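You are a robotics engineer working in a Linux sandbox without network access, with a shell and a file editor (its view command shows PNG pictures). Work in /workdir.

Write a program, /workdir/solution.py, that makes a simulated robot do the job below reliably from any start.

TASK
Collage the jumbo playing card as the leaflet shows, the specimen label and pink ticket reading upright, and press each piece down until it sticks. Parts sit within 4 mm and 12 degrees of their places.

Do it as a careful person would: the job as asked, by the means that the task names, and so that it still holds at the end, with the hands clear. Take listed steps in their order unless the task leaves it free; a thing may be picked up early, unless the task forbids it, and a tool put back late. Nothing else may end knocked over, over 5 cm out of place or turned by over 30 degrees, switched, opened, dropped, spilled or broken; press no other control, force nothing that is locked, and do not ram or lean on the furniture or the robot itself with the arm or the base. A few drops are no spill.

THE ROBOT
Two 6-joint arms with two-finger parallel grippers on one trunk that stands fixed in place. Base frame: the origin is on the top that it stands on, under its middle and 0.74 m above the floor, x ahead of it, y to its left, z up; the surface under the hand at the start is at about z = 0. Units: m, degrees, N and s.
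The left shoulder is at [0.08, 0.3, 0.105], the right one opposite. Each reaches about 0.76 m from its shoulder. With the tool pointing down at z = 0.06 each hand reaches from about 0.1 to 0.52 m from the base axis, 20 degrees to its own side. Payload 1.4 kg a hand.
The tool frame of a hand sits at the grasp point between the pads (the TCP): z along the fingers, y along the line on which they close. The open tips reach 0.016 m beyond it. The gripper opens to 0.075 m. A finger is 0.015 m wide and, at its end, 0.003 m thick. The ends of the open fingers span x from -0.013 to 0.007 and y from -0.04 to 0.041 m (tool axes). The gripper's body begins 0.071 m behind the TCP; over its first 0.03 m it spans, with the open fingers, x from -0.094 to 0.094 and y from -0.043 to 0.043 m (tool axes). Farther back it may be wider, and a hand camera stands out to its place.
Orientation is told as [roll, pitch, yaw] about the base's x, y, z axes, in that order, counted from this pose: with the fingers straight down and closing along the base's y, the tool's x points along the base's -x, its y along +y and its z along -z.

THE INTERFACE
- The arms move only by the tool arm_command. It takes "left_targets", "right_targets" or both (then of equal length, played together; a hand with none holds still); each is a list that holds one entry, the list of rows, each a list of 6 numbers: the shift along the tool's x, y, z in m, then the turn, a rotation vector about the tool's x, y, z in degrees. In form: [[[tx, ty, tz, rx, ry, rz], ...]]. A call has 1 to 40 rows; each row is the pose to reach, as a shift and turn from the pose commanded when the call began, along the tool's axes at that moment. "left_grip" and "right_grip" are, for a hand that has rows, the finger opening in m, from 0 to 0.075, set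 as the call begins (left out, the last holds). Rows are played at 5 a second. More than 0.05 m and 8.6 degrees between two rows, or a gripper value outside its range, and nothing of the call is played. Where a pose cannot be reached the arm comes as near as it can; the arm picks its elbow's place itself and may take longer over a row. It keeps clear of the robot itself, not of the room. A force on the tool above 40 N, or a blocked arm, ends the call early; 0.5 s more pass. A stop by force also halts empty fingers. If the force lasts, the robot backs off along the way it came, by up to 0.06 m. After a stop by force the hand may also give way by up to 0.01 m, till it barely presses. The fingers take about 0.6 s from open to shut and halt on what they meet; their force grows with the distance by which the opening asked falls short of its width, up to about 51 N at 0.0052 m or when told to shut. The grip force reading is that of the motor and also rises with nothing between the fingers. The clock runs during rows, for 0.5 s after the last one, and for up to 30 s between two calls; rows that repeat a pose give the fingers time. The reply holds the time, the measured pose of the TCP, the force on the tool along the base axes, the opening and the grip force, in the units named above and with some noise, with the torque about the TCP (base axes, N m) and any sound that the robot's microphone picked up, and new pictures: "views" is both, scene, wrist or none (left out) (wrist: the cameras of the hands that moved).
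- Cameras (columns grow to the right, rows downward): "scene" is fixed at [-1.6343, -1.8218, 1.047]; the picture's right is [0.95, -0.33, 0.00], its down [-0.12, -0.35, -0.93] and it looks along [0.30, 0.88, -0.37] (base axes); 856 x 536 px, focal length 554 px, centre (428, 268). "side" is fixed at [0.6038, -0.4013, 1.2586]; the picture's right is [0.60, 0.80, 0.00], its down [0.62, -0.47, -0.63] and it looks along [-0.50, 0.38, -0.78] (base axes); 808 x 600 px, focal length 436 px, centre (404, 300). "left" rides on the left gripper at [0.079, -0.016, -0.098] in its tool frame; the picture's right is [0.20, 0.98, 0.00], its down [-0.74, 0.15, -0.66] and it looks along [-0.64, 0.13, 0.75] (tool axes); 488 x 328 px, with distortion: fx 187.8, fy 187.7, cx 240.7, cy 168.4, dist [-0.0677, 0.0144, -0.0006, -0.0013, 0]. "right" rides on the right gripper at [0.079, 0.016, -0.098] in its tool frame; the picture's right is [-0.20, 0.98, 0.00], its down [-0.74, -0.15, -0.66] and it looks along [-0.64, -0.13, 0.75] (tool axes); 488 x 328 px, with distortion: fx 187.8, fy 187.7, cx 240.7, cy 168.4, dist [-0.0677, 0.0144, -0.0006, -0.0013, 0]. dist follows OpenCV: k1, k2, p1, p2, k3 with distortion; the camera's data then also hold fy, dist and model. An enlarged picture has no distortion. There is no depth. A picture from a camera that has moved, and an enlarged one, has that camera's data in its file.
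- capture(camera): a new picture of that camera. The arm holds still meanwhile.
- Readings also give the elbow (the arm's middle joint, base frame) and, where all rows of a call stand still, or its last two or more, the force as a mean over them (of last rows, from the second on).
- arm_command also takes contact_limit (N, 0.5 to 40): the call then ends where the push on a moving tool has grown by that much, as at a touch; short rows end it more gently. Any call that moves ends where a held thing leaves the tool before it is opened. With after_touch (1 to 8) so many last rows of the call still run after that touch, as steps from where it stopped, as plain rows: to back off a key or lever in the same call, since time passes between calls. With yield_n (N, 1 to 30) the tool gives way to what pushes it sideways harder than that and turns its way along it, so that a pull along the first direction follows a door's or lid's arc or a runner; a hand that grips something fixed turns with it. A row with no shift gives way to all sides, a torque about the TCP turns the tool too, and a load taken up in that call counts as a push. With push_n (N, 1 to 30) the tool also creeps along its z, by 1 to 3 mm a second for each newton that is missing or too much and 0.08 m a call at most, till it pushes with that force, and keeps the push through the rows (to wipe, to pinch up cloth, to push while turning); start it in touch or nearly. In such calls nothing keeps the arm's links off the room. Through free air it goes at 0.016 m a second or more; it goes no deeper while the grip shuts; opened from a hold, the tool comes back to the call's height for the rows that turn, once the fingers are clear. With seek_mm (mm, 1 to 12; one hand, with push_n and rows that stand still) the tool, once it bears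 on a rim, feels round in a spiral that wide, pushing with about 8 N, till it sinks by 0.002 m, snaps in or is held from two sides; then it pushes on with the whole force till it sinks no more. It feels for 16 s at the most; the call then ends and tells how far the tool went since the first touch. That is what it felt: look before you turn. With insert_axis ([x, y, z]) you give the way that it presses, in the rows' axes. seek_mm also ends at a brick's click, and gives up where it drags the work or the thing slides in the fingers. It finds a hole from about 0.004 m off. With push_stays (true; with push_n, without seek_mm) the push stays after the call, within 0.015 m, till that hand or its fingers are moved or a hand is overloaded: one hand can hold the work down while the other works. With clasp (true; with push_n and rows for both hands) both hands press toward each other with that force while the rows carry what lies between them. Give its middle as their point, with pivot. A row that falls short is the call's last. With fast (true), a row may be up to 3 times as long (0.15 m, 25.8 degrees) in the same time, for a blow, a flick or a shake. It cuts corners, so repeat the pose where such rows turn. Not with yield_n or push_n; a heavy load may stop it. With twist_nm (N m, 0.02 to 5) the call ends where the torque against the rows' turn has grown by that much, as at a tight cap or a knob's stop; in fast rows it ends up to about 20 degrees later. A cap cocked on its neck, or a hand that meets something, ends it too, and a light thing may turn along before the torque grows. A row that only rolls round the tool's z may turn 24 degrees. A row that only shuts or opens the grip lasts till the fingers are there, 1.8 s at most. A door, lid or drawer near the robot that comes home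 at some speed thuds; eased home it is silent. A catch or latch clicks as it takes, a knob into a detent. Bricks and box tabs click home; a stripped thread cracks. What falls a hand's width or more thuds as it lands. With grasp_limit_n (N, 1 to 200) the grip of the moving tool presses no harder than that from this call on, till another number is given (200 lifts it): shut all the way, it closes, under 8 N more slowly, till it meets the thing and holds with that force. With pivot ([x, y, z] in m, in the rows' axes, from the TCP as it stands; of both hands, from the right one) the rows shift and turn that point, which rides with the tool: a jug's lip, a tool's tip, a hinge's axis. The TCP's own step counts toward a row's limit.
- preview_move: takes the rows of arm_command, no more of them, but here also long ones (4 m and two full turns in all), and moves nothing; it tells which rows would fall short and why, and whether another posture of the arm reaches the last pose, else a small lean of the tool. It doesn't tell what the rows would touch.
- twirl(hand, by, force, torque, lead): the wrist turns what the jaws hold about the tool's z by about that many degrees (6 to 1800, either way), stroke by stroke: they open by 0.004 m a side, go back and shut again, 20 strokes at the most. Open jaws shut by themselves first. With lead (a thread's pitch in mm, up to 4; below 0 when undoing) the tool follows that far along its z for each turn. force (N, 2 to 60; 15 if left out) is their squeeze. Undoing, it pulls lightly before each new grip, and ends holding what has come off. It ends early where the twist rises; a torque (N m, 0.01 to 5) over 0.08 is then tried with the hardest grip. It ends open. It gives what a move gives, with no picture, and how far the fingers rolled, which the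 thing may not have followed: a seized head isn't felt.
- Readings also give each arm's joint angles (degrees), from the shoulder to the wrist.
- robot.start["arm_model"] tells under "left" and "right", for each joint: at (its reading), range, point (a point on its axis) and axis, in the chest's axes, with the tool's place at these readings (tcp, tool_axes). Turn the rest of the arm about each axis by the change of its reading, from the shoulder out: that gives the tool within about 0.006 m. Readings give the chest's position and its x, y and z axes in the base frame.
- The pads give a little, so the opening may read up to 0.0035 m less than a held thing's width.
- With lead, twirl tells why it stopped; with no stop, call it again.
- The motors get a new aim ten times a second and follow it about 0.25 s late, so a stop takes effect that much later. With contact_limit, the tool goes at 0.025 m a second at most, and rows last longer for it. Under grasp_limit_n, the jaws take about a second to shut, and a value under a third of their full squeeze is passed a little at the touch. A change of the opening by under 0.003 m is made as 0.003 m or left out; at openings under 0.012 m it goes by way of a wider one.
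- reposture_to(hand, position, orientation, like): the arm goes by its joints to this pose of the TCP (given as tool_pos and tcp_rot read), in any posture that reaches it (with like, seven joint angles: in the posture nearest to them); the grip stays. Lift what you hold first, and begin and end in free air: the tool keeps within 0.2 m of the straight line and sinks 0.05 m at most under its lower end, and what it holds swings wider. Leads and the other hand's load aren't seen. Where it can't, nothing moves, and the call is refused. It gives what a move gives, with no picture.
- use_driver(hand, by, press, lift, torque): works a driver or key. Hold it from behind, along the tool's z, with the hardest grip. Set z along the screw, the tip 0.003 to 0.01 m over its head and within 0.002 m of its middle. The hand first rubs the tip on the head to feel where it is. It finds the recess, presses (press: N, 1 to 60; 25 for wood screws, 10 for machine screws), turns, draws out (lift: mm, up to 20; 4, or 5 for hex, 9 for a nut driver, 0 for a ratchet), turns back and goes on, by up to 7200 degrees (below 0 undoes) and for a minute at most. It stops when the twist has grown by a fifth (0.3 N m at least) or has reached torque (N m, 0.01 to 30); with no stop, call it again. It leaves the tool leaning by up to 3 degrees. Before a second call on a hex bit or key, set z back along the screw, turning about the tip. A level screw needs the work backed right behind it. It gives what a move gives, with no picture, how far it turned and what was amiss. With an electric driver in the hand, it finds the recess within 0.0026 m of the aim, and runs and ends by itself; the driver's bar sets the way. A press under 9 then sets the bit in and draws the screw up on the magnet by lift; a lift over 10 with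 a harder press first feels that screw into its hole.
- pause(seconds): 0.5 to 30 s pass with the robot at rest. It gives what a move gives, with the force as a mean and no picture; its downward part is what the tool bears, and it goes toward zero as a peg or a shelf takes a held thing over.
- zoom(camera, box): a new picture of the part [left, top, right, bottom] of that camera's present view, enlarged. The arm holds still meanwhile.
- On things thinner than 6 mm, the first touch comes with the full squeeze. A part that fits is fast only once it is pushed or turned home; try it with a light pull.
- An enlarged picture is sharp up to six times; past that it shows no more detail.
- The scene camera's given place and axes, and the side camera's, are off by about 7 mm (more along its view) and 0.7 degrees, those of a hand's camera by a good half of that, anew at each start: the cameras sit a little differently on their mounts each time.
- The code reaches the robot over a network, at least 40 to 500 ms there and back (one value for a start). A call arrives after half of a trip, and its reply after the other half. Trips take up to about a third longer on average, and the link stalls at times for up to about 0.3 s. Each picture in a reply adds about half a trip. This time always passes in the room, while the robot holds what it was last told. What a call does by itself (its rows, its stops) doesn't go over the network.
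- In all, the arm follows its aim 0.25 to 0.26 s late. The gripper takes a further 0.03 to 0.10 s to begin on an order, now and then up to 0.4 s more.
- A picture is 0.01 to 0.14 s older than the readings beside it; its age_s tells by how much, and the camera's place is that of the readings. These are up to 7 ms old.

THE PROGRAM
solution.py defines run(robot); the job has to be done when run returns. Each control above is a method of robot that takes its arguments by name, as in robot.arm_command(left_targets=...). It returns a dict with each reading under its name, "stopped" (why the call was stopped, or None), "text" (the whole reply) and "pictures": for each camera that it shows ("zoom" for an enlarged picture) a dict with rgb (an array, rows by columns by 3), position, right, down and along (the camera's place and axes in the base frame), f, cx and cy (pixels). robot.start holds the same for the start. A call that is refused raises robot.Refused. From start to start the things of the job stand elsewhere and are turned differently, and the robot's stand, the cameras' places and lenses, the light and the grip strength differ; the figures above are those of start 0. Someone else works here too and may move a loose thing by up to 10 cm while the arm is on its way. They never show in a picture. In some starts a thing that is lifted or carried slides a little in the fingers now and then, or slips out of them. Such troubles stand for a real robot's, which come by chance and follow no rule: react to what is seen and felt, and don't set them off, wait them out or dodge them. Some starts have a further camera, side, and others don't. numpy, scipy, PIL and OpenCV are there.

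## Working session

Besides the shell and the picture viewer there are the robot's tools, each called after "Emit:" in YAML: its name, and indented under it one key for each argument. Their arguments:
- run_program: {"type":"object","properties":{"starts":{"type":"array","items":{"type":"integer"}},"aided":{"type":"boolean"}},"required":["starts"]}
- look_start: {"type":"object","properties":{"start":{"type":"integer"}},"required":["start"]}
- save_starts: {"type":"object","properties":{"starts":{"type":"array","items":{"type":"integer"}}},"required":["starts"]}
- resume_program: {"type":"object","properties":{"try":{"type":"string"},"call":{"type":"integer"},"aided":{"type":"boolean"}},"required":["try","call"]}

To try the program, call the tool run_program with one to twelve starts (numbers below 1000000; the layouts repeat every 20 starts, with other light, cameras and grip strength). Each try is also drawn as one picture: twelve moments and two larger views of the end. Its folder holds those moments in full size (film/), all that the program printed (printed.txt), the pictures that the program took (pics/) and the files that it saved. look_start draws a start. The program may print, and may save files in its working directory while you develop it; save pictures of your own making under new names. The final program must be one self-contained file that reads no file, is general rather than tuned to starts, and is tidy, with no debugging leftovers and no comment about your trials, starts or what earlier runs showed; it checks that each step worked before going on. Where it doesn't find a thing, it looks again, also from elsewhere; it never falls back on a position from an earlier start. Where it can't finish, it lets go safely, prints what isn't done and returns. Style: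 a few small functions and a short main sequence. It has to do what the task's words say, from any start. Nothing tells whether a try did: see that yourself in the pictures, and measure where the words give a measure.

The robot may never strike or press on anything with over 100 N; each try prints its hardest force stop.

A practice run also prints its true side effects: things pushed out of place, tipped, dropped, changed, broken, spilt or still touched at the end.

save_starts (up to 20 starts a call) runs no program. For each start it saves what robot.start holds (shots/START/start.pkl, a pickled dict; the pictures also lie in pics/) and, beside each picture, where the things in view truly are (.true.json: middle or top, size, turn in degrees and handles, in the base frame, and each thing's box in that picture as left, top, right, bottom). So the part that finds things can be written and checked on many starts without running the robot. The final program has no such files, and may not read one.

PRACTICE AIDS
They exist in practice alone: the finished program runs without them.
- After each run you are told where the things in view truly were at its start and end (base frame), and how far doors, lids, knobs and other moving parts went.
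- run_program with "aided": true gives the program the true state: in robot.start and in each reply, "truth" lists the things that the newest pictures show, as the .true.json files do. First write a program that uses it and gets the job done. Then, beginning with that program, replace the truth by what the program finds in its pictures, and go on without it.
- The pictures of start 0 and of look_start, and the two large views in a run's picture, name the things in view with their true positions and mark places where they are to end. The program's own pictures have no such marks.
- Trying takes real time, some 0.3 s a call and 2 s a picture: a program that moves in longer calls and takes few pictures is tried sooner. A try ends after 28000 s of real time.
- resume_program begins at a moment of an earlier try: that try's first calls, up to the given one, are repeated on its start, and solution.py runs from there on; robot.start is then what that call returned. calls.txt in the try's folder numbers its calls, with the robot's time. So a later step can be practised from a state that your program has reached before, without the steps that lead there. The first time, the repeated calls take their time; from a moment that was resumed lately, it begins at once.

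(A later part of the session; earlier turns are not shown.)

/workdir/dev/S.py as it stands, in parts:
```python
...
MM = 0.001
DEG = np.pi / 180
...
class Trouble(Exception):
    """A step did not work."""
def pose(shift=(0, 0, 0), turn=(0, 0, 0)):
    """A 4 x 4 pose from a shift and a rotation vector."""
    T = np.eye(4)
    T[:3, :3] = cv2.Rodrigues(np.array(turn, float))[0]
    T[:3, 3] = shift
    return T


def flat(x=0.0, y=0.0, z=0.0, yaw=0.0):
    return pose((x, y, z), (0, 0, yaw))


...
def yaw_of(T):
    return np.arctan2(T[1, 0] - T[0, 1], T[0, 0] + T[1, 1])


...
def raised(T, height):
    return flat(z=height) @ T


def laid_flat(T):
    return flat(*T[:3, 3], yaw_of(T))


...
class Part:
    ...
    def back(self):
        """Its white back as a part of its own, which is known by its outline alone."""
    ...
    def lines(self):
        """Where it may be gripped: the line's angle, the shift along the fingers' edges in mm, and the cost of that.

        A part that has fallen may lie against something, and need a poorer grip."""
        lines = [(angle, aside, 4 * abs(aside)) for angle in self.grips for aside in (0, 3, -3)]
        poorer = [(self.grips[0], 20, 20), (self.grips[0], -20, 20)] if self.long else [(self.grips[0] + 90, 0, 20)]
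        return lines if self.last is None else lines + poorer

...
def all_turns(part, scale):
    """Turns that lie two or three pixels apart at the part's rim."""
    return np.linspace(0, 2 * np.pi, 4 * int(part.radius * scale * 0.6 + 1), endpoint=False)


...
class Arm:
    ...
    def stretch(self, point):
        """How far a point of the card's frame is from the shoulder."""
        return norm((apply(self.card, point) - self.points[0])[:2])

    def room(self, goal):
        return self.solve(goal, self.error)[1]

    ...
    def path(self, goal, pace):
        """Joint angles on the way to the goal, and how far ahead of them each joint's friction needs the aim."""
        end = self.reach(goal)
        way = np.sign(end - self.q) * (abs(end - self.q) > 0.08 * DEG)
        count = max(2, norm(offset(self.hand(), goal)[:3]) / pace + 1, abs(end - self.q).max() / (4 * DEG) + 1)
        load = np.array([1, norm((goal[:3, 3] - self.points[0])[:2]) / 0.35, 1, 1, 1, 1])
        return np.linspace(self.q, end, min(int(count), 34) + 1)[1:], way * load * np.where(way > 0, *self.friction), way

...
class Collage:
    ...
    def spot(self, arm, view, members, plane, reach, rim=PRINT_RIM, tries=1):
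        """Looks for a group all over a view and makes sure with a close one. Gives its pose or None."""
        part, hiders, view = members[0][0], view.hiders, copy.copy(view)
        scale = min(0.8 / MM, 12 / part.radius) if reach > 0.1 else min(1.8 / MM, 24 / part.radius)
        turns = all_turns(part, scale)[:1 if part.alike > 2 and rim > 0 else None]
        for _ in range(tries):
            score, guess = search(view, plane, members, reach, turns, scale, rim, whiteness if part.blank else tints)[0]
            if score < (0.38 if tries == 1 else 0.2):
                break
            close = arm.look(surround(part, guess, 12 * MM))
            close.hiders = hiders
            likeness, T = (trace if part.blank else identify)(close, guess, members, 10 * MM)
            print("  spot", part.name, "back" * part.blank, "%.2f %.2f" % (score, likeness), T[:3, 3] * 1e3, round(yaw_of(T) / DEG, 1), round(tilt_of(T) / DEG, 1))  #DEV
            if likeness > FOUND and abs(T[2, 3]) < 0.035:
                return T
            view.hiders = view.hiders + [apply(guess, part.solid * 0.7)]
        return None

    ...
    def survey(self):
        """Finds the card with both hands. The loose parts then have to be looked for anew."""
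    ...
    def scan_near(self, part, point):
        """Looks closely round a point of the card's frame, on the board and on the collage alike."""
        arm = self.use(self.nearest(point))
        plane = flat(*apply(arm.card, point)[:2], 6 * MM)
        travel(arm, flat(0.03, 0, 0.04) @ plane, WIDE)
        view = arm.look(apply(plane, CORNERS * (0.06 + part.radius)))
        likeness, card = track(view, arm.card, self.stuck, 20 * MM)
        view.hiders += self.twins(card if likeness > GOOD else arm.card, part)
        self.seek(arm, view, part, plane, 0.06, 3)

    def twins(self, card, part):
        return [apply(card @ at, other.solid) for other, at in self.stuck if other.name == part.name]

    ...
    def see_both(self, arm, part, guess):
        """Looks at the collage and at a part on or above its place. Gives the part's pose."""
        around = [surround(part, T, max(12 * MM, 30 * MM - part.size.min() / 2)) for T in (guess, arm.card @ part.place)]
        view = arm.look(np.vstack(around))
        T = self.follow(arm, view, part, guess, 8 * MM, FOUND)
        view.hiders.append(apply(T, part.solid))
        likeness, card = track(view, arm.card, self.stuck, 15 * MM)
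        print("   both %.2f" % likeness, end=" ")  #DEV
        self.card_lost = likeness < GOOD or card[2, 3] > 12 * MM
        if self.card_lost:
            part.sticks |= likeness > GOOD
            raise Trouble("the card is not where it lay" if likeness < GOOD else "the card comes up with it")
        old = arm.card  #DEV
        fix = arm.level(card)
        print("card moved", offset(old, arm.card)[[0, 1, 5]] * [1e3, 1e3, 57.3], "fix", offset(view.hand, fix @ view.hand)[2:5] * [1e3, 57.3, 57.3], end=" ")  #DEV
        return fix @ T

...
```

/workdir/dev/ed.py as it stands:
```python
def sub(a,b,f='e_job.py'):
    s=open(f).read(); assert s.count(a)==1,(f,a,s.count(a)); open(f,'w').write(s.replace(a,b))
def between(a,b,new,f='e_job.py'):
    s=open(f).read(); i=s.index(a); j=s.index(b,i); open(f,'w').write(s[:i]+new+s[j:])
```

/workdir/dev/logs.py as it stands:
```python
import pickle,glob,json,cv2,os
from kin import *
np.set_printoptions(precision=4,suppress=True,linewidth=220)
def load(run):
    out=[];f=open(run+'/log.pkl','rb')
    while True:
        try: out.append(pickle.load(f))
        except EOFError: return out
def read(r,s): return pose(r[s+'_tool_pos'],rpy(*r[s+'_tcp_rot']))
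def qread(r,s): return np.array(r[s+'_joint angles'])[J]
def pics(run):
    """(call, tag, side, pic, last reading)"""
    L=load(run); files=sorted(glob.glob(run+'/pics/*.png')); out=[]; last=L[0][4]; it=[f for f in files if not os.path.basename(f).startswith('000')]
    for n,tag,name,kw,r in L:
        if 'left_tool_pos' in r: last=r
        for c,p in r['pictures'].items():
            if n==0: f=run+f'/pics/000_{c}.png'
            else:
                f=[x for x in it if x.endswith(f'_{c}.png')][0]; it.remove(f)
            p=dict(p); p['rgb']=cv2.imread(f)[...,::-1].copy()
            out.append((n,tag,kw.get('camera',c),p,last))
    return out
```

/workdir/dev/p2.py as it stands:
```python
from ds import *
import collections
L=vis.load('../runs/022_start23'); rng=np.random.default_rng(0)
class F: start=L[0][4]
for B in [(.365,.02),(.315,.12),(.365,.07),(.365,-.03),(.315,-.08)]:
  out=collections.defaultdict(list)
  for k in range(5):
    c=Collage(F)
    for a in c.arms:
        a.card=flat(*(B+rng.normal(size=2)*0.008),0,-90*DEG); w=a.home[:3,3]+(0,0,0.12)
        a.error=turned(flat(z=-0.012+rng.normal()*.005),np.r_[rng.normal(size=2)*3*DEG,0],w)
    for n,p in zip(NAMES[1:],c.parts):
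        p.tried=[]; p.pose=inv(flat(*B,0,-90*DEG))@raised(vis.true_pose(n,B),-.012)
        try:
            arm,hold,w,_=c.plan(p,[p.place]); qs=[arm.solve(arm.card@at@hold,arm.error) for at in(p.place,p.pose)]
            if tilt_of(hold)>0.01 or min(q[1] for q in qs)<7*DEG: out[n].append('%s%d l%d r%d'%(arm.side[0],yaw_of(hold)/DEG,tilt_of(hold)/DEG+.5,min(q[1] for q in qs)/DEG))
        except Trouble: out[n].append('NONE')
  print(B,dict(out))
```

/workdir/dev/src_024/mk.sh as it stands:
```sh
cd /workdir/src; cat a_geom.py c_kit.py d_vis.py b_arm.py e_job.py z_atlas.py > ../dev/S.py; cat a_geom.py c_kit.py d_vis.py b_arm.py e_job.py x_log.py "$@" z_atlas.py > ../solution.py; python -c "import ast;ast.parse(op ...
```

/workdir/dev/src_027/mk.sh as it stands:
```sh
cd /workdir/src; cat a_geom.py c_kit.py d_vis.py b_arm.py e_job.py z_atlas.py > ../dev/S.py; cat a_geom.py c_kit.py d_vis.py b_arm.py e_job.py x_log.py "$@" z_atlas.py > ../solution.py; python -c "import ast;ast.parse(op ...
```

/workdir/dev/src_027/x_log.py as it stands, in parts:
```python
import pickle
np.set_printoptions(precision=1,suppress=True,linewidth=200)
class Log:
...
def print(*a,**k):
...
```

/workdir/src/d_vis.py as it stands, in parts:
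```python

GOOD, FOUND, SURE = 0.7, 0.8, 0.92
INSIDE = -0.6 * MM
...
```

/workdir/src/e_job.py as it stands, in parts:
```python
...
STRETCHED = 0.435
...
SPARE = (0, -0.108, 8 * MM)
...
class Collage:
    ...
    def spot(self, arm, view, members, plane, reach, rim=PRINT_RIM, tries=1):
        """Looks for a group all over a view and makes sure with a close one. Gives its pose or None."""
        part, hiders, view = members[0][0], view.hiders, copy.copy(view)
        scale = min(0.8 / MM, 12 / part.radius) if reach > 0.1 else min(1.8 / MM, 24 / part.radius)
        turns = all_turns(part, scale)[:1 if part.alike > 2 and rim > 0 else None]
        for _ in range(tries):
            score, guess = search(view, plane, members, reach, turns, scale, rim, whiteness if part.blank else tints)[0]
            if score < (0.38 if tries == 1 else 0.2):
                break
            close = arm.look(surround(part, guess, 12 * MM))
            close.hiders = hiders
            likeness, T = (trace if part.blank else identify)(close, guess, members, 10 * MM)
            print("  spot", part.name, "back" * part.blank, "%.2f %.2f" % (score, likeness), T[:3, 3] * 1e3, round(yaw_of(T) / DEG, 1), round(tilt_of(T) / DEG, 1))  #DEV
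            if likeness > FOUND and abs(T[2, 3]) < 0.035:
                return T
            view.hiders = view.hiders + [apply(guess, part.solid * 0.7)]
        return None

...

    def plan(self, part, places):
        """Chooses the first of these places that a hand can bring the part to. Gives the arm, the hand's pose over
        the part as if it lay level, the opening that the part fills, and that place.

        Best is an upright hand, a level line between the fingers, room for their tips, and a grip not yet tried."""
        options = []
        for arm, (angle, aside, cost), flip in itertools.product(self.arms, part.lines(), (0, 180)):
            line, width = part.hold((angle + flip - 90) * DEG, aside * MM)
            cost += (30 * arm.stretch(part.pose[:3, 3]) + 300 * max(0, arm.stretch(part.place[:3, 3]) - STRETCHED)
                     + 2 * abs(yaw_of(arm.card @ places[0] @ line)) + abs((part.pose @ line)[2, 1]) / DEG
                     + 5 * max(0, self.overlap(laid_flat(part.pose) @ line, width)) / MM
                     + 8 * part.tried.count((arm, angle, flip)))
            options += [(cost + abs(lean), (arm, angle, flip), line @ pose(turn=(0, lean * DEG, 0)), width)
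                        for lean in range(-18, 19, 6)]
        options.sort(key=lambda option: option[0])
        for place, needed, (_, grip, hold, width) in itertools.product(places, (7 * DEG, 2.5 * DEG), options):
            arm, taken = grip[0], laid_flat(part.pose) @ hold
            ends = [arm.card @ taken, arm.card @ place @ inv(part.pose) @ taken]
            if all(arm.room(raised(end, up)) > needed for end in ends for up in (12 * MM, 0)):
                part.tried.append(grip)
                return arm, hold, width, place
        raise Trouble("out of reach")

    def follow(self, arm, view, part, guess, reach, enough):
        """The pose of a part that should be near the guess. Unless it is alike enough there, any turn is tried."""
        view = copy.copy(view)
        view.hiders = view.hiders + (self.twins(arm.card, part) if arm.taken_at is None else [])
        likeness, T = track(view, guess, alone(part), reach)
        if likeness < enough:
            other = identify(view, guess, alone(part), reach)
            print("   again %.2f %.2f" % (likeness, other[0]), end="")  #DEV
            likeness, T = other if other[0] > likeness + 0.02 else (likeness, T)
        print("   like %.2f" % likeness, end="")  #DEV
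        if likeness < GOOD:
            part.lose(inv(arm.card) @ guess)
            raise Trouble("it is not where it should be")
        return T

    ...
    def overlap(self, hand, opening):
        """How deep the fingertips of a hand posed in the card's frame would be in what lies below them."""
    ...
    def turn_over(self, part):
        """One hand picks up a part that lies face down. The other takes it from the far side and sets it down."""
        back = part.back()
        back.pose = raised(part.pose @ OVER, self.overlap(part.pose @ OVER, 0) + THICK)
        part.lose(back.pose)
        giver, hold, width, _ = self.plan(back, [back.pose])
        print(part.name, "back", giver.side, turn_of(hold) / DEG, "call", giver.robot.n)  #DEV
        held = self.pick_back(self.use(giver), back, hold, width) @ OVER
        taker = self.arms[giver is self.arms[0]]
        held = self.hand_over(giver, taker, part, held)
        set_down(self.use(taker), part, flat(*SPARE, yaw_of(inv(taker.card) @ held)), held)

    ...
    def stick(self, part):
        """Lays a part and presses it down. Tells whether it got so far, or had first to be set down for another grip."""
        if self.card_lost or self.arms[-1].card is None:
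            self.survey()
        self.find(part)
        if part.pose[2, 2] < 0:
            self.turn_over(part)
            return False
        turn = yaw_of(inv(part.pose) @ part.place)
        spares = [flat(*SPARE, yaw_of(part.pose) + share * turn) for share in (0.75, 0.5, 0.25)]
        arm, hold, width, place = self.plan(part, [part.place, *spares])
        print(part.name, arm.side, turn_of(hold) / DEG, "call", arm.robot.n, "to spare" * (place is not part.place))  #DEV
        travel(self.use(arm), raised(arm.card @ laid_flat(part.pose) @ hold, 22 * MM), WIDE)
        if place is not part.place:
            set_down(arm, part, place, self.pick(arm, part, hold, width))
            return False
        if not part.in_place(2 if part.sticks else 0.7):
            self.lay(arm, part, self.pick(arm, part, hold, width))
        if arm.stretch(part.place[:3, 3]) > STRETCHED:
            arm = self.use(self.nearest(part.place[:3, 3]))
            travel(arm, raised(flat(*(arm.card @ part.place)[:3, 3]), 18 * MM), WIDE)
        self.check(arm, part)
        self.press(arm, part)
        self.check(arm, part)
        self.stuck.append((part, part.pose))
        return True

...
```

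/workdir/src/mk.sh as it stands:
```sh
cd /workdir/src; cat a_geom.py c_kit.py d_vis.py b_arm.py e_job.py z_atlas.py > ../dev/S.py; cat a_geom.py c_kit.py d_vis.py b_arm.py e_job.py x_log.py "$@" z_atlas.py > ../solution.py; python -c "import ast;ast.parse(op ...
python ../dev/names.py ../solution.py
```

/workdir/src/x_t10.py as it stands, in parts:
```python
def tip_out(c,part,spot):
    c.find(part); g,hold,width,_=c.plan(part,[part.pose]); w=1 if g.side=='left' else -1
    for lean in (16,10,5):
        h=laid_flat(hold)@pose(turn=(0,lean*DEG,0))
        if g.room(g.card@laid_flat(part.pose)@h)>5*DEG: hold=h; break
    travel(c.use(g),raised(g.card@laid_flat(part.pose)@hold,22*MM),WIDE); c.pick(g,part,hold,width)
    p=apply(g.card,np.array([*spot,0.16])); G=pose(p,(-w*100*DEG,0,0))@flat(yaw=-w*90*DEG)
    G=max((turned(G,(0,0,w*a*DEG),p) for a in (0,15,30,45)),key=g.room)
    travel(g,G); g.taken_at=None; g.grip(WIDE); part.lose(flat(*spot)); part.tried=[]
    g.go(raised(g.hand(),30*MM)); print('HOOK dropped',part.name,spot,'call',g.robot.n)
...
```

Emit:
resume_program:
  try: "038_start9"
  call: 275

```text
start 9: the program crashed; ended at 697 s after 31 calls; force stops 0; side effects: none; picture: runs/040_start9/film.png
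truly, at the start (base frame, m): sky panel middle [0.435, 0.16, 0.02], turned -90.0 degrees; blue script strip middle [0.435, 0.25, 0.02], turned -90.0 degrees; lace border middle [0.265, 0.185, 0.02], turned -90.0 degrees; specimen label middle [0.33, 0.16, 0.02], turned -90.0 degrees; pink ticket middle [0.33, 0.24, 0.02], turned -90.0 degrees; finch cutout middle [0.45, -0.104, 0.02], turned -90.0 degrees; large cornflower middle [0.45, -0.185, 0.02], turned -90.0 degrees; bird number label middle [0.29, 0.3, 0.02], turned 0.0 degrees; wing cutout middle [0.36, -0.105, 0.02], turned -70.0 degrees; small white flower middle [0.36, -0.175, 0.02], turned -90.0 degrees; yellow flower center middle [0.36, -0.24, 0.02], turned -90.0 degrees; king of clubs card middle [0.365, 0.02, 0.011], turned -90.0 degrees; collage project board middle [0.365, 0.02, 0.009], turned -90.0 degrees; collage leaflet middle [0.635, 0.02, 0.133], turned -90.0 degrees
truly, at the end (base frame, m): sky panel middle [0.378, 0.013, 0.014], turned -90.0 degrees; blue script strip middle [0.371, 0.051, 0.014], turned -90.0 degrees; lace border middle [0.311, 0.02, 0.014], turned -90.0 degrees; specimen label middle [0.328, 0.041, 0.014], turned -90.0 degrees; pink ticket middle [0.327, 0.007, 0.014], turned -90.0 degrees; finch cutout middle [0.45, -0.105, 0.02], turned -90.0 degrees; large cornflower middle [0.259, -0.043, 0.012], turned -16.0 degrees; leaf cutout middle [0.381, 0.005, 0.018], turned 48.0 degrees; leaf cutout middle [0.333, -0.02, 0.016], turned 64.0 degrees; bird number label middle [0.29, 0.3, 0.02], turned 0.0 degrees; wing cutout middle [0.36, -0.105, 0.02], turned -70.0 degrees; small white flower middle [0.36, -0.175, 0.02], turned -90.0 degrees; yellow flower center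 middle [0.36, -0.24, 0.02], turned -90.0 degrees; king of clubs card middle [0.365, 0.02, 0.011], turned -90.0 degrees; collage project board middle [0.365, 0.02, 0.009], turned -90.0 degrees; collage leaflet middle [0.635, 0.02, 0.133], turned -90.0 degrees
Traceback (most recent call last):
  File "solution.py", line 1126, in run
    st['pictures']=pics; r.start=st; _run(r)
                                     ~~~~^^^
  File "solution.py", line 1089, in run
    hook(collage)  #DEV
    ~~~~^^^^^^^^^
  File "solution.py", line 1130, in hook
    c.survey()
    ~~~~~~~~^^
  File "solution.py", line 771, in survey
    self.find_card(arm, origin)
    ~~~~~~~~~~~~~~^^^^^^^^^^^^^
  File "solution.py", line 765, in find_card
    raise Trouble("the playing card is not to be seen")
<run_path>.Trouble: the playing card is not to be seen
```

```bash
cd /workdir; cut -c1-170 runs/040_start9/dbg.txt | head -40; cat dev/zi.py; cd dev; python zi.py 040_start9:6,9,12,15
```

```text
mount left [-0.9  1.1  0.9] 0.97
  spot playing card  0.79 0.65 [365.3  20.6   1.5] -89.1 1.8
  spot playing card  0.80 0.34 [369.6  20.5  -5.1] -89.0 0.8
  spot playing card  0.68 0.66 [366.5  18.9  -0.8] -89.3 1.8
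  spot playing card  0.89 0.61 [368.   18.9   1. ] -88.9 0.6
  spot playing card  0.68 0.62 [364.6  22.3   2.5] -88.7 0.9
  spot playing card  0.78 0.66 [364.1  20.2   1.8] -89.0 1.5
  spot playing card  0.46 0.17 [167.6 -87.5  -9. ] -113.7 22.3
# zi.py RUN call... : picture index of the first zoom at/after each call -> contact sheet
import sys,glob,cv2,numpy as np
from logs import load
ims=[]
for spec in sys.argv[1:]:
    run,calls=spec.split(':'); run=glob.glob('/workdir/runs/%s'%run)[0]; L=load(run); Z=[n for n,t,nm,k,r in L if nm=='zoom']; fs=sorted(glob.glob(run+'/pics/*_zoom.png'),key=lambda f:int(f.split('/')[-1].split('_')[0]))
    for c in calls.split(','):
        i=min(np.searchsorted(Z,int(c)),len(Z)-1); im=cv2.resize(cv2.imread(fs[i]),(488,327)); cv2.putText(im,'%s call %d'%(run.split('/')[-1],Z[i]),(4,14),0,0.5,(0,0,255),1); ims.append(im)
while len(ims)%3: ims.append(ims[0]*0)
cv2.imwrite('/tmp/a.png',np.vstack([np.hstack(ims[i:i+3]) for i in range(0,len(ims),3)]))
```

View /tmp/a.png

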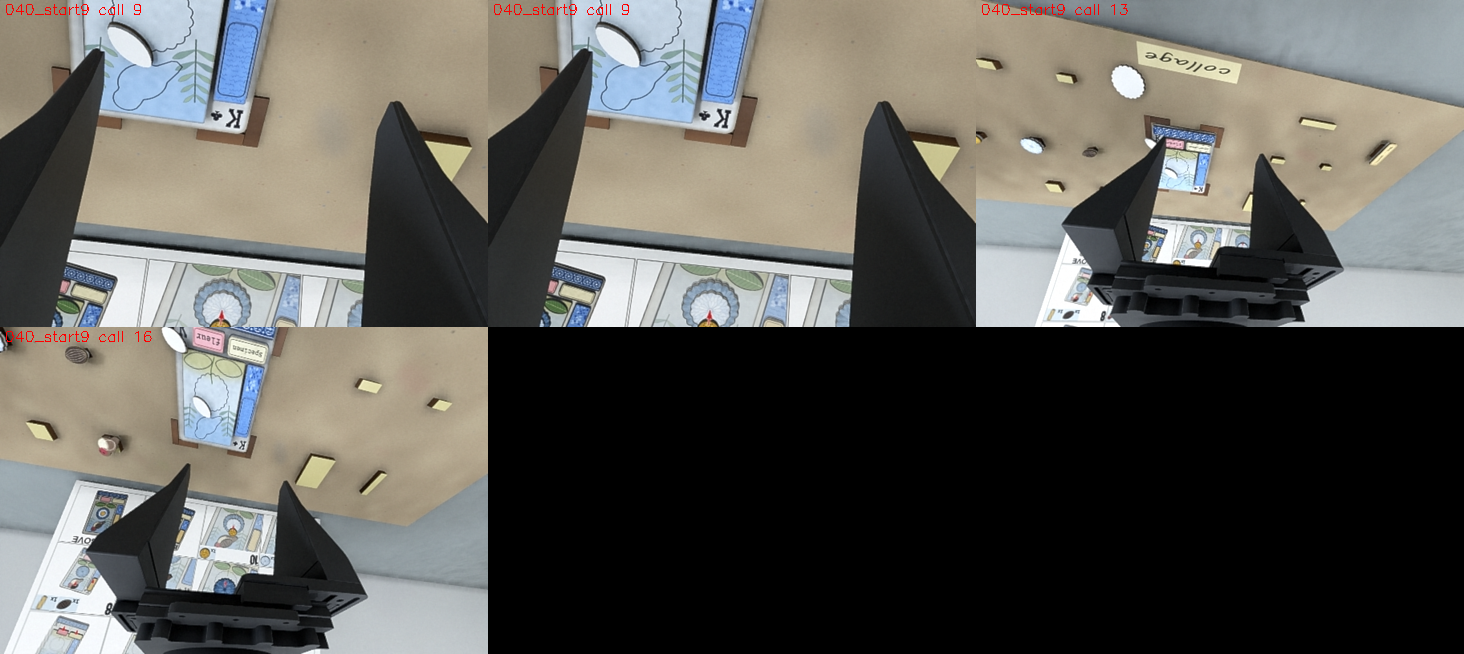

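```bash
cd /workdir/src; grep -h "spot playing" ../runs/02[4-7]*/dbg.txt | awk '{print $5}' | sort -n | uniq -c | head -12; cat > /tmp/e.py <<'EOF'
from ed import *
sub('GOOD, FOUND, SURE = 0.7, 0.8, 0.92','FAINT, GOOD, FOUND, SURE = 0.55, 0.7, 0.8, 0.92','d_vis.py')
sub('if likeness > FOUND and abs(T[2, 3]) < 0.035:','if likeness > (FAINT if part is self.card else FOUND) and abs(T[2, 3]) < 0.035:')
sub('self.twins(card if likeness > GOOD else','self.twins(card if likeness > FAINT else')
sub('self.card_lost = likeness < GOOD or','self.card_lost = likeness < FAINT or')
sub('part.sticks |= likeness > GOOD','part.sticks |= likeness > FAINT')
sub('lay" if likeness < GOOD else','lay" if likeness < FAINT else')
EOF
PYTHONPATH=../dev python /tmp/e.py; sh mk.sh x_t11.py
```

```text
      2 0.09
      1 0.10
      1 0.12
      1 0.15
      6 0.16
     11 0.17
      6 0.18
      2 0.19
      1 0.20
      1 0.24
      2 0.25
      2 0.26
```

Emit:
resume_program:
  try: "038_start9"
  call: 275

```text
start 9: the program ran to its end; ended at 3130 s after 1070 calls; force stops 0; side effects: none; picture: runs/041_start9/film.png
truly, at the start (base frame, m): sky panel middle [0.435, 0.16, 0.02], turned -90.0 degrees; blue script strip middle [0.435, 0.25, 0.02], turned -90.0 degrees; lace border middle [0.265, 0.185, 0.02], turned -90.0 degrees; specimen label middle [0.33, 0.16, 0.02], turned -90.0 degrees; pink ticket middle [0.33, 0.24, 0.02], turned -90.0 degrees; finch cutout middle [0.45, -0.104, 0.02], turned -90.0 degrees; large cornflower middle [0.45, -0.185, 0.02], turned -90.0 degrees; bird number label middle [0.29, 0.3, 0.02], turned 0.0 degrees; wing cutout middle [0.36, -0.105, 0.02], turned -70.0 degrees; small white flower middle [0.36, -0.175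, 0.02], turned -90.0 degrees; yellow flower center middle [0.36, -0.24, 0.02], turned -90.0 degrees; king of clubs card middle [0.365, 0.02, 0.011], turned -90.0 degrees; collage project board middle [0.365, 0.02, 0.009], turned -90.0 degrees; collage leaflet middle [0.635, 0.02, 0.133], turned -90.0 degrees
truly, at the end (base frame, m):
```

```bash
cd /workdir; cut -c1-170 runs/041_start9/dbg.txt | head -90; grep -h "spot playing" runs/02[4-7]*/dbg.txt | awk '{print $5}' | sort -n | awk '$1>0.26 && $1<0.8' | tr '\n' ' '
```

```text
mount left [-0.8  1.   0.9] 0.98
  spot playing card  0.80 0.65 [365.9  20.7   1.7] -89.1 1.8
card left [365.9  23.4   0. ] -89.08694755733676 error [ 1.4  1.1 -0. ]
mount right [ 1.9 -2.9 -9.2] 0.97
  spot playing card  0.83 0.73 [365.7  15.7   0.5] -89.7 2.0
card right [366.3  18.8   0. ] -89.72864393686751 error [ 1.4 -1.5 -0.1]
  spot leaf  0.37 0.06 [397.7  53.6   4.8] 148.3 0.7
  spot leaf  0.34 0.07 [384.1  53.2   3.4] 148.9 0.7
  spot leaf  0.34 0.08 [365.7  49.7   5.3] -15.9 0.4
  spot leaf  0.33 0.19 [389.4  26.6   5.7] -64.5 0.7
  spot leaf  0.29 0.12 [349.8 -16.5   5.1] -1.2 0.4
  spot leaf  0.27 0.12 [385.2  -7.3   5.9] -77.1 0.2
  spot leaf back 0.91 0.91 [384.2   6.1   6. ] -131.6 0.0
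leaf back left [  -0.   -0. -180.] call 27
   trace 0.86 [381.7   5.6   8. ] -131.57142857142858
   trace 0.87 [381.7   5.6   8. ] -131.57142857142858
   bears [-5.7  4.4  0.5] [1.1, 0.2, 9.2]
   grip 11.0 12.0 12.4
   like 0.98   met [ 3.5 -1.6 -2.7 -0.  -0.2  0. ] in hand [ -0.8  -5.1 -49.5] call 40
   like 0.98   met [ 1.2 -0.  -0.6  0.   0.   0. ] in hand [  1.8  -1.9 -15.9] call 43
   like 0.97   met [ 0.7 -0.1 -0.1 -0.  -0.1  0. ] in hand [ 0.7 -0.9 -3. ] call 46
   like 0.96   met [-0.3  0.1  0.   0.   0.1  0. ] in hand [0.9 1.  3.5] call 53
   grip 24.0 25.0 6.7
  spot leaf  0.96 0.98 [255.9  22.4   4.2] 91.2 5.2
leaf left [-28.2   0.  177.8] call 68 
   like 0.98   loose [253.5  23.8   5.2] 90.5 tilt 0.0 moved [-2.4  1.5  1. ]
   like 0.98   loose [253.6  23.6   5.1] 90.5 tilt 0.0 moved [ 0.1 -0.3 -0.1]
   pick gap [ -1.5   0.9 -10. ]
   like 0.98   loose [253.4  23.1   4.8] 90.5 tilt 0.0 moved [-0.3 -0.5 -0.3]
   pick gap [ 0.8 -1.3 -2.9]
   like 0.98   loose [253.7  23.2   4.8] 90.5 tilt 0.0 moved [0.3 0.1 0.1]
   pick gap [ 0.8 -1.3 -2.9]
   like 0.98   loose [254.1  23.4   4.7] 90.3 tilt 0.0 moved [ 0.4  0.2 -0.2]
   pick gap [ 0.8 -1.3 -2.9]
   grip 11.0 12.0 11.0
   like 0.97   both 0.82 card moved [ 0.2 -1.4  0.2] fix [-0.6  1.1 -1.2] held [0.6 0.1 1.8] [  28.4   -0.1 -177.3] lift 5.0 gap [  1.5  -2.1 -14. ]
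   like 0.97   both 0.82 card moved [-0.  -0.7 -0. ] fix [ 0.1 -0.1 -0.1] held [0.6 0.1 1.8] [  28.2   -0.2 -177.3] lift 5.0 gap [-0.7 -0.8 -4.8]
   like 0.97   both 0.82 card moved [-0.5 -0.4 -0.1] fix [-0.1  0.  -0.1] held [0.6 0.1 1.8] [  28.3   -0.2 -177.4] lift 5.0 gap [-0.2 -2.   3. ]
   like 0.97   both 0.83 card moved [-0.3 -0.2 -0. ] fix [ 0.4 -0.   0. ] held [0.6 0.2 1.8] [  28.3   -0.3 -177.4] lift 5.0 gap [-0.8 -0.5 -0.5]
   like 0.98   both 0.77 card moved [1.1 1.4 0.2] fix [-0.2  0.6 -0.5] 
   CHECK leaf [0.2 0.9 1.3] [0.5 0.6 0.2]
   press 26 [-0.9  6.4 13.9] [ 0.6 -0.7 -1.8]
   like 0.98   both 0.27 leaf: the card is not where it lay
TROUBLE leaf the card is not where it lay call 137
  spot playing card  0.82 0.54 [369.   23.5  -1.9] -89.8 2.6
  spot playing card  0.86 0.38 [374.4  24.   -3.9] -89.4 3.4
  spot playing card  0.73 0.67 [370.1  23.8  -4.4] -89.5 2.9
card left [366.3  21.2   0. ] -89.47175006295356 error [ 1.1  1.5 -0.3]
  spot playing card  0.81 0.62 [368.5  19.1  -4.2] -89.8 1.3
card right [366.9  17.6   0. ] -89.78955270500659 error [ 1.3 -0.2 -0.1]
  spot leaf  0.82 0.98 [345.   27.7  12.2] -96.0 5.2
leaf left [0. 0. 0.] call 154 
   like 0.98   both 0.77 card moved [-1.6 -1.1 -0.3] fix [-4.4 -1.7 -2.5] 
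   CHECK leaf [ 0.2  0.6 -1.3] [ 2.4 -1.7  0.9]
   press 26 [-0.3 -3.1 14.2] [ 0.2  0.9 -3.1]
   like 0.98   both 0.77 card moved [0.6 0.8 0.1] fix [-0. -0. -0.] 
   CHECK leaf [-0.9  0.4  0.4] [ 0.1 -0.1  1. ]
  spot leaf  0.33 0.08 [394.8  48.7   6. ] 153.8 1.1
  spot leaf  0.34 0.08 [385.   48.5   5.5] -14.5 1.4
  spot leaf  0.33 0.11 [362.6  46.9   5.1] -17.4 0.6
  spot leaf  0.31 0.09 [341.1   8.2   5. ] -43.3 0.2
  spot leaf  0.29 0.09 [305.8  48.7   6.2] -98.3 0.3
  spot leaf  0.28 0.22 [333.8   5.7   4.3] -89.5 1.3
  spot leaf back 0.89 0.84 [334.2 -22.    6. ] -118.7 0.0
leaf back right [  -0.   -0. -180.] call 175
   trace 0.87 [334.  -24.2   8. ] -115.85312802484509
   trace 0.84 [334.  -24.2   8. ] -115.85312802484509
   bears [ 0.7  0.1 -0.1] [2.4, 2.8, 8.2]
   grip 11.2 12.0 12.0
   like 0.97   met [-5.3 -0.4  6.7  8.3 -2.9 -7.3] in hand [  8.    0.3 -53. ] call 191
   like 0.96   met [ 0.7  4.2 -1.5  2.5 -1.3 -0.6] in hand [ -1.2  -0.3 -10.2] call 193
   like 0.96   met [-0.8  0.   0.4  0.  -0.  -0. ] in hand [ 2.3  0.7 -3.1] call 197
   like 0.96   met [0.4 0.3 0.4 0.  0.1 0. ] in hand [-0.   2.   3.2] call 204
   grip 24.0 25.0 13.5
  spot leaf  0.96 0.98 [259.7  16.6  -0.1] 89.7 4.7
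leaf left [ 14.1  14.1 -89.2] call 218 
   like 0.97   loose [256.8  17.8   2.2] 89.6 tilt 0.0 moved [-2.9  1.2  2.3]
   again 0.90 0.90   like 0.90   loose [256.8  20.2   2. ] 89.5 tilt 0.0 moved [-0.1  2.4 -0.2]
   pick gap [ 0.2  2.4 -5.9]
   again 0.86 0.86   like 0.86   loose [256.7  20.2   1.3] 89.5 tilt 0.0 moved [-0.1 -0.  -0.7]
   pick gap [-0.5  0.1 -0.5]
   grip 23.8 25.0 11.2
   like 0.94   both 0.77 card moved [-0.2 -0.6 -0.6] fix [ 2.   0.5 -0.6] held [-0.6  2.4  0.6] [-5.4 -8.4 91. ] lift 5.1 gap [ -0.8   2.4 -14.8]
leaf: out of reach
TROUBLE leaf out of reach call 229
  spot leaf  0.95 0.98 [260.4  20.1   0.4] 89.2 3.7
leaf left [ 14.1  14.1 -89.2] call 238 
   like 0.98   loose [257.4  20.6   3.1] 88.7 tilt 0.0 moved [-3.1  0.5  2.7]
   again 0.91 0.91   like 0.91   loose [256.9  22.9   3.1] 88.6 tilt 0.0 moved [-0.5  2.3 -0. ]
   pick gap [-1.3  2.2 -8.1]
0.27 0.27 0.28 0.29 0.29 0.30 
```

```bash
cd /workdir; grep -nE "TROUBLE|CUT|^Not|^All|call [0-9]+ *(to spare)?$" runs/041_start9/dbg.txt | grep -v "met \[" | cut -c1-150; sed -n 90,135p runs/041_start9/dbg.txt | cut -c1-160
```

```text
14:leaf back left [  -0.   -0. -180.] call 27
25:leaf left [-28.2   0.  177.8] call 68 
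44:TROUBLE leaf the card is not where it lay call 137
52:leaf left [0. 0. 0.] call 154 
65:leaf back right [  -0.   -0. -180.] call 175
76:leaf left [ 14.1  14.1 -89.2] call 218 
85:TROUBLE leaf out of reach call 229
87:leaf left [ 14.1  14.1 -89.2] call 238 
99:TROUBLE leaf out of reach call 278
101:leaf right [ 0.  0. 90.] call 289 
163:TROUBLE cornflower it is not to be seen call 433
194:TROUBLE cornflower it is not to be seen call 514
223:TROUBLE cornflower it is not to be seen call 593
252:TROUBLE cornflower it is not to be seen call 672
281:TROUBLE cornflower it is not to be seen call 751
311:TROUBLE cornflower it is not to be seen call 831
340:TROUBLE cornflower it is not to be seen call 910
369:TROUBLE cornflower it is not to be seen call 989
398:TROUBLE cornflower it is not to be seen call 1068
399:Not done: cornflower, finch, wing, number label, white flower, yellow centre
   pick gap [-1.3  2.2 -8.1]
   again 0.86 0.86   like 0.86   loose [257.4  23.1   2.3] 88.7 tilt 0.0 moved [ 0.6  0.2 -0.8]
   pick gap [ 0.8 -0.  -0.8]
   grip 23.8 25.0 12.7
   like 0.93   both 0.81 card moved [0.3 1.3 0.7] fix [ 0.1  1.1 -0.6] held [0.2 2.4 1.5] [-14.2 -14.2  89.1] lift 6.1 gap [ -1.5   6.  -16.3]
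   like 0.94   both 0.82 card moved [-0.4  0.1  0.2] fix [ 0.1  0.4 -0.4] held [0.2 2.4 1.5] [ -7.9 -10.7  90.5] lift 6.0 gap [ 0.1 -1.  -2.3]
   like 0.96   both 0.83 card moved [-0.3  0.4  0.6] fix [-0.2 -0.3  0. ] held [ 0.1 -0.1  1.6] [ -7.9 -10.6  90.6] lift 6.3 gap [ 0.9 -2.3  0.2]
   like 0.95   both 0.85 card moved [ 0.1  0.8 -0.5] fix [-0.1  0.3  0. ] held [0.1 2.4 1.6] [ -7.9 -10.5  90.6] lift 6.2 gap [0.9 1.7 1.9]
leaf: out of reach
TROUBLE leaf out of reach call 278
  spot leaf  0.95 0.98 [260.4  24.6  -0.8] 88.9 4.7
leaf right [ 0.  0. 90.] call 289 
   like 0.97   loose [259.7  18.6   4.1] 88.9 tilt 0.0 moved [-2.9 -1.6  5. ]
   like 0.97   loose [259.8  19.1   4.2] 88.9 tilt 0.0 moved [0.2 0.5 0.1]
   pick gap [-0.1  0.1 -7. ]
   like 0.97   loose [259.6  18.8   4.2] 89.0 tilt 0.0 moved [-0.3 -0.2 -0. ]
   pick gap [-0.5 -1.3 -1. ]
   like 0.96   loose [259.5  19.1   4.1] 89.1 tilt 0.0 moved [-0.   0.3 -0.1]
   pick gap [-0.5 -1.1 -1.1]
   like 0.96   loose [259.5  19.1   4.2] 89.1 tilt 0.0 moved [-0.   0.   0.1]
   pick gap [-0.4 -1.  -0.9]
   grip 24.0 25.0 6.4
   like 0.95   both 0.70 card moved [-1.3  0.3  0.9] fix [-4.1 -1.5 -1.4] held [ 0.8 -2.2  3.5] [ -3.1   2.  -90.6] lift 7.0 gap [-1.7  2.4 -7.9]
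   like 0.93   both 0.74 card moved [-0.3  1.   0.1] fix [ 0.2 -0.  -0. ] held [ 0.7 -2.2  3.6] [ -3.1   1.9 -90.6] lift 7.1 gap [-0.6  1.1 -3.4]
   like 0.93   both 0.76 card moved [ 0.2 -0.4 -0. ] fix [ 0.2 -0.1  0. ] held [ 0.6 -2.2  3.6] [ -2.9   1.9 -90.6] lift 7.1 gap [0.5 0.5 1.8]
   like 0.97   both 0.77 card moved [-0.1 -0.2 -0. ] fix [-0.1 -0.1  0.1] 
   CHECK leaf [-2.  -0.8  0.6] [-0.1 -0.1  1.3]
   press 26 [ 2.3  1.9 14.8] [-0.8  0.5 -1.7]
   like 0.97   both 0.77 card moved [ 0.3 -0.3 -0.1] fix [-0.1 -0.1  0.1] 
   CHECK leaf [-2.  -0.8  0.6] [-0.1 -0.1  1.4]
  spot cornflower  0.39 0.09 [254.4 -41.7  25.4] -161.4 2.4
  spot cornflower  0.33 0.10 [319.2 -18.5  10.6] -167.2 2.1
  spot cornflower  0.32 0.13 [310.3  19.1  12. ] -114.6 9.4
  spot cornflower  0.29 0.17 [198.5 -59.9  12. ] 85.5 3.2
  spot cornflower  0.28 0.17 [214.3 -60.1  12. ] -117.3 1.2
  spot cornflower  0.28 0.19 [198.6 -69.    8.1] 87.9 0.4
  spot cornflower back 0.89 0.80 [258.8 -46.3   6. ] 0.0 0.0
  spot cornflower back 0.34 0.28 [231.8 -23.    6. ] 0.0 0.0
  spot cornflower back 0.28 0.17 [230.2  11.8   6. ] 0.0 0.0
  spot cornflower  0.40 0.10 [399.1   5.8   9.4] 72.3 3.0
  spot cornflower  0.38 0.15 [382.9  42.6  19.1] 129.0 5.8
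  spot cornflower  0.42 0.13 [410.1  24.7   9.1] -141.5 2.1
  spot cornflower  0.28 0.12 [382.3  16.2   9.3] 28.7 1.0
  spot cornflower  0.25 0.12 [396.5   1.6  11.3] 65.2 3.0
  spot cornflower  0.24 0.13 [386.7  -7.7  11.3] 96.9 0.8
  spot cornflower back 0.39 0.35 [368.4  29.2   6. ] 0.0 0.0
```

```bash
cd /workdir/src; cat > /tmp/e.py <<'EOF'
from ed import *
between('    def plan(self, part, places):','    def follow(','''    def plan(self, part, places):
        """Chooses how to bring the part to one of the (place, cost) pairs. Gives the arm, the hand's pose over the
        part as if it lay level, the opening that the part fills, and that place.

        Best is an upright hand, a level line between the fingers, room for their tips, and a grip not yet tried."""
        options = []
        for arm, (angle, aside, cost), flip in itertools.product(self.arms, part.lines(), (0, 180)):
            line, width = part.hold((angle + flip - 90) * DEG, aside * MM)
            cost += (30 * arm.stretch(part.pose[:3, 3]) + 300 * max(0, arm.stretch(part.place[:3, 3]) - STRETCHED)
                     + 2 * abs(yaw_of(arm.card @ places[0][0] @ line)) + abs((part.pose @ line)[2, 1]) / DEG
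                     + 5 * max(0, self.overlap(laid_flat(part.pose) @ line, width)) / MM
                     + 8 * part.tried.count((arm, angle, flip)))
            options += [(cost + abs(lean) + more, (arm, angle, flip), line @ pose(turn=(0, lean * DEG, 0)), width, place)
                        for lean in range(-18, 19, 6) for place, more in places]
        options.sort(key=lambda option: option[0])
        for needed, (_, grip, hold, width, place) in itertools.product((7 * DEG, 2.5 * DEG), options):
            arm, taken = grip[0], laid_flat(part.pose) @ hold
            ends = [arm.card @ taken, arm.card @ place @ inv(part.pose) @ taken]
            if all(arm.room(raised(end, up)) > needed for end in ends for up in (12 * MM, 0)):
                part.tried.append(grip)
                return arm, hold, width, place
        raise Trouble("out of reach")

''')
sub('self.plan(back, [back.pose])','self.plan(back, [(back.pose, 0)])')
sub('''        spares = [flat(*SPARE, yaw_of(part.pose) + share * turn) for share in (0.75, 0.5, 0.25)]
        arm, hold, width, place = self.plan(part, [part.place, *spares])
''','''        spares = [(flat(*SPARE, yaw_of(part.pose) + share * turn), 30 - 20 * share)
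                  for share in (0.75, 0.5, 0.25) if abs(turn) > 60 * DEG]
        arm, hold, width, place = self.plan(part, [(part.place, 0), *spares])
''')
sub('''            if likeness > (FAINT if part is self.card else FOUND) and abs(T[2, 3]) < 0.035:''','''            if likeness > enough and abs(T[2, 3]) < 0.035:''')
sub('''        turns = all_turns(part, scale)[:1 if''','''        enough = FAINT if part is self.card else GOOD + 0.04 if part.blank else FOUND
        turns = all_turns(part, scale)[:1 if''')
sub('c.plan(part,[part.pose])','c.plan(part,[(part.pose,0)])','x_t10.py')
EOF
PYTHONPATH=../dev python /tmp/e.py; grep -n "plan(" ../dev/p2.py; sed -n '/def find_card/q;/def spot/,$p' e_job.py; grep -n "CHECK leaf" ../runs/041_start9/dbg.txt | tail -1; grep -n "cornflower" ../runs/041_start9/dbg.txt | head -1;  python - <<'EOF'
import sys; sys.path.insert(0,'/workdir/dev')
from logs import load
L=load('/workdir/runs/041_start9')
print([n for n,t,nm,k,r in L if t=='cornflower'][:1])
EOF
sed -n '595,612p' ../runs/041_start9/calls.txt | tr '\n' ';'; wc -l ../runs/041_start9/calls.txt
```

```text
15:            arm,hold,w,_=c.plan(p,[p.place]); qs=[arm.solve(arm.card@at@hold,arm.error) for at in(p.place,p.pose)]
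    def spot(self, arm, view, members, plane, reach, rim=PRINT_RIM, tries=1):
        """Looks for a group all over a view and makes sure with a close one. Gives its pose or None."""
        part, hiders, view = members[0][0], view.hiders, copy.copy(view)
        scale = min(0.8 / MM, 12 / part.radius) if reach > 0.1 else min(1.8 / MM, 24 / part.radius)
        enough = FAINT if part is self.card else GOOD + 0.04 if part.blank else FOUND
        turns = all_turns(part, scale)[:1 if part.alike > 2 and rim > 0 else None]
        for _ in range(tries):
            score, guess = search(view, plane, members, reach, turns, scale, rim, whiteness if part.blank else tints)[0]
            if score < (0.38 if tries == 1 else 0.2):
                break
            close = arm.look(surround(part, guess, 12 * MM))
            close.hiders = hiders
            likeness, T = (trace if part.blank else identify)(close, guess, members, 10 * MM)
            print("  spot", part.name, "back" * part.blank, "%.2f %.2f" % (score, likeness), T[:3, 3] * 1e3, round(yaw_of(T) / DEG, 1), round(tilt_of(T) / DEG, 1))  #DEV
            if likeness > enough and abs(T[2, 3]) < 0.035:
                return T
            view.hiders = view.hiders + [apply(guess, part.solid * 0.7)]
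        return None

119:   CHECK leaf [-2.  -0.8  0.6] [-0.1 -0.1  1.4]
120:  spot cornflower  0.39 0.09 [254.4 -41.7  25.4] -161.4 2.4
[338]
595 1343.9 s arm_command;596 1345.5 s arm_command;597 1345.7 s zoom;598 1350.1 s arm_command;599 1350.4 s zoom;600 1353.4 s arm_command;601 1355.0 s arm_command;602 1355.2 s zoom;603 1358.8 s arm_command;604 1360.7 s arm_command;605 1362.9 s arm_command;606 1363.2 s zoom;607 1368.7 s arm_command;608 1370.2 s arm_command;609 1371.8 s arm_command;610 1375.6 s arm_command;611 1377.5 s arm_command;612 1379.4 s arm_command;1345 ../runs/041_start9/calls.txt
```

```bash
cd /workdir/src; sed -n '1,/HOOK dropped/p' x_t10.py > x_t12.py; cat >> x_t12.py <<'EOF'
def hook(c):
    old=c.add; seed=int(abs(c.arms[0].robot.start['left_tool_pos'][0])*1e5); rng=np.random.default_rng(seed)
    def add(part):
        if rng.random()<0.5:
            try:
                if c.arms[-1].card is None: c.survey()
                spot=[(0.06,-0.09),(-0.06,-0.09),(0,-0.1),(0.07,0.05),(-0.07,0.05),(0,0.02)][rng.integers(6)]
                tip_out(c,part,spot)
            except Trouble as e: print('HOOK TROUBLE',e)
        return old(part)
    c.add=add
EOF
sed -i 's/c.plan(p,\[p.place\])/c.plan(p,[(p.place,0)])/' ../dev/p2.py; sh mk.sh x_t12.py
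```

```text
(no output)
```

Emit:
run_program:
  starts: [1,10,7,4]

```text
start 1: the program ran to its end; ended at 3223 s after 1401 calls; force stops 0; side effects: none; picture: runs/042_start1/film.png
truly, at the start (base frame, m): sky panel middle [0.435, 0.16, 0.02], turned -90.0 degrees; blue script strip middle [0.435, 0.25, 0.02], turned -90.0 degrees; specimen label middle [0.33, 0.16, 0.02], turned -90.0 degrees; pink ticket middle [0.33, 0.24, 0.02], turned -90.0 degrees; finch cutout middle [0.45, -0.104, 0.02], turned -90.0 degrees; large cornflower middle [0.45, -0.185, 0.02], turned -90.0 degrees; bird number label middle [0.29, 0.3, 0.02], turned 0.0 degrees; wing cutout middle [0.36, -0.105, 0.02], turned -70.0 degrees; small white flower middle [0.36, -0.175, 0.02], turned -90.0 degrees; yellow flower center middle [0.36, -0.24, 0.02], turned -90.0 degrees; king of clubs card middle [0.365, 0.02, 0.011], turned -90.0 degrees; collage project board middle [0.365, 0.02, 0.009], turned -90.0 degrees; collage leaflet middle [0.63, 0.012, 0.133], turned -90.0 degrees
truly, at the end (base frame, m): sky panel middle [0.378, 0.012, 0.014], turned -90.0 degrees; blue script strip middle [0.371, 0.05, 0.014], turned -90.0 degrees; specimen label middle [0.327, 0.04, 0.014], turned -90.0 degrees; pink ticket middle [0.326, 0.007, 0.014], turned -90.0 degrees; finch cutout middle [0.267, -0.044, 0.022], turned -15.0 degrees; large cornflower middle [0.367, 0.011, 0.018], turned -90.0 degrees; bird number label middle [0.29, 0.3, 0.02], turned 0.0 degrees; small white flower middle [0.36, -0.175, 0.02], turned -90.0 degrees; yellow flower center middle [0.36, -0.24, 0.02], turned -90.0 degrees; collage project board middle [0.365, 0.02, 0.009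], turned -90.0 degrees; king of clubs card middle [0.365, 0.019, 0.011], turned -90.0 degrees

start 10: the program ran to its end; ended at 3121 s after 1589 calls; force stops 0; side effects: none; picture: runs/042_start10/film.png
truly, at the start (base frame, m): sky panel middle [0.385, 0.21, 0.02], turned -90.0 degrees; blue script strip middle [0.385, 0.3, 0.02], turned -90.0 degrees; finch cutout middle [0.4, -0.054, 0.02], turned -90.0 degrees; large cornflower middle [0.4, -0.135, 0.02], turned -90.0 degrees; king of clubs card middle [0.315, 0.07, 0.011], turned -90.0 degrees; collage project board middle [0.315, 0.07, 0.009], turned -90.0 degrees; collage leaflet middle [0.585, 0.07, 0.133], turned -90.0 degrees; grooved wall middle [0.44, -0.264, -0.167], turned 90.0 degrees; theater project board middle [0.51, 0.07, -0.205], turned -90.0 degrees
truly, at the end (base frame, m): sky panel middle [0.327, 0.062, 0.014], turned -90.0 degrees; blue script strip middle [0.32, 0.102, 0.014], turned -90.0 degrees; finch cutout middle [0.351, 0.06, 0.018], turned -90.0 degrees; large cornflower middle [0.316, 0.062, 0.018], turned -89.0 degrees; grooved wall middle [0.44, -0.264, -0.167], turned 90.0 degrees; king of clubs card middle [0.314, 0.069, 0.011], turned -90.0 degrees; collage project board middle [0.315, 0.07, 0.009], turned -90.0 degrees

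start 7: the program ran to its end; ended at 544 s after 161 calls; force stops 0; side effects: none; picture: runs/042_start7/film.png
truly, at the start (base frame, m): sky panel middle [0.385, 0.06, 0.02], turned -90.0 degrees; blue script strip middle [0.385, 0.15, 0.02], turned -90.0 degrees; finch cutout middle [0.4, -0.204, 0.02], turned -90.0 degrees; large cornflower middle [0.4, -0.285, 0.02], turned -90.0 degrees; wing cutout middle [0.31, -0.205, 0.02], turned -70.0 degrees; small white flower middle [0.31, -0.275, 0.02], turned -90.0 degrees; yellow flower center middle [0.31, -0.34, 0.02], turned -90.0 degrees; king of clubs card middle [0.315, -0.08, 0.011], turned -90.0 degrees; collage project board middle [0.315, -0.08, 0.009], turned -90.0 degrees; collage leaflet middle [0.585, -0.08, 0.133], turned -90.0 degrees
truly, at the end (base frame, m): sky panel middle [0.207, -0.029, 0.015], turned -179.0 degrees; blue script strip middle [0.385, 0.15, 0.02], turned -90.0 degrees; lace border middle [0.217, 0.046, 0.018], turned -99.0 degrees; specimen label middle [0.28, 0.06, 0.02], turned -90.0 degrees; finch cutout middle [0.4, -0.204, 0.02], turned -90.0 degrees; large cornflower middle [0.4, -0.285, 0.02], turned -90.0 degrees; wing cutout middle [0.31, -0.205, 0.02], turned -70.0 degrees; small white flower middle [0.31, -0.275, 0.02], turned -90.0 degrees; yellow flower center middle [0.31, -0.34, 0.02], turned -90.0 degrees; king of clubs card middle [0.315, -0.08, 0.011], turned -90.0 degrees; collage project board middle [0.315, -0.08, 0.009], turned -90.0 degrees

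start 4: the program ran to its end; ended at 1641 s after 770 calls; force stops 0; side effects: none; picture: runs/042_start4/film.png
truly, at the start (base frame, m): sky panel middle [0.385, 0.26, 0.02], turned -90.0 degrees; blue script strip middle [0.385, 0.35, 0.02], turned -90.0 degrees; lace border middle [0.215, 0.285, 0.02], turned -90.0 degrees; specimen label middle [0.28, 0.26, 0.02], turned -90.0 degrees; pink ticket middle [0.28, 0.34, 0.02], turned -90.0 degrees; large cornflower middle [0.4, -0.085, 0.02], turned -90.0 degrees; leaf cutout middle [0.215, -0.005, 0.02], turned -90.0 degrees; leaf cutout middle [0.215, -0.075, 0.02], turned -90.0 degrees; wing cutout middle [0.31, -0.005, 0.02], turned -70.0 degrees; small white flower middle [0.31, -0.075, 0.02], turned -90.0 degrees; yellow flower center middle [0.31, -0.14, 0.02], turned -90.0 degrees; king of clubs card middle [0.315, 0.12, 0.011], turned -90.0 degrees; collage project board middle [0.315, 0.12, 0.009], turned -90.0 degrees; collage leaflet middle [0.585, 0.12, 0.133], turned -90.0 degrees
truly, at the end (base frame, m): sky panel middle [0.328, 0.112, 0.014], turned -90.0 degrees; blue script strip middle [0.32, 0.151, 0.014], turned -90.0 degrees; lace border middle [0.26, 0.12, 0.014], turned -90.0 degrees; specimen label middle [0.276, 0.14, 0.014], turned -90.0 degrees; pink ticket middle [0.275, 0.106, 0.014], turned -90.0 degrees; finch cutout middle [0.352, 0.111, 0.018], turned -90.0 degrees; large cornflower middle [0.317, 0.112, 0.018], turned -90.0 degrees; leaf cutout middle [0.292, 0.124, 0.018], turned -98.0 degrees; leaf cutout middle [0.292, 0.097, 0.018], turned -82.0 degrees; bird number label middle [0.331, 0.151, 0.018], turned 0.0 degrees; wing cutout middle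 [0.349, 0.11, 0.022], turned -50.0 degrees; small white flower middle [0.316, 0.111, 0.022], turned -90.0 degrees; yellow flower center middle [0.316, 0.112, 0.026], turned -90.0 degrees; king of clubs card middle [0.315, 0.119, 0.011], turned -90.0 degrees; collage project board middle [0.315, 0.12, 0.009], turned -90.0 degrees; collage leaflet middle [0.585, 0.12, 0.133], turned -90.0 degrees
```

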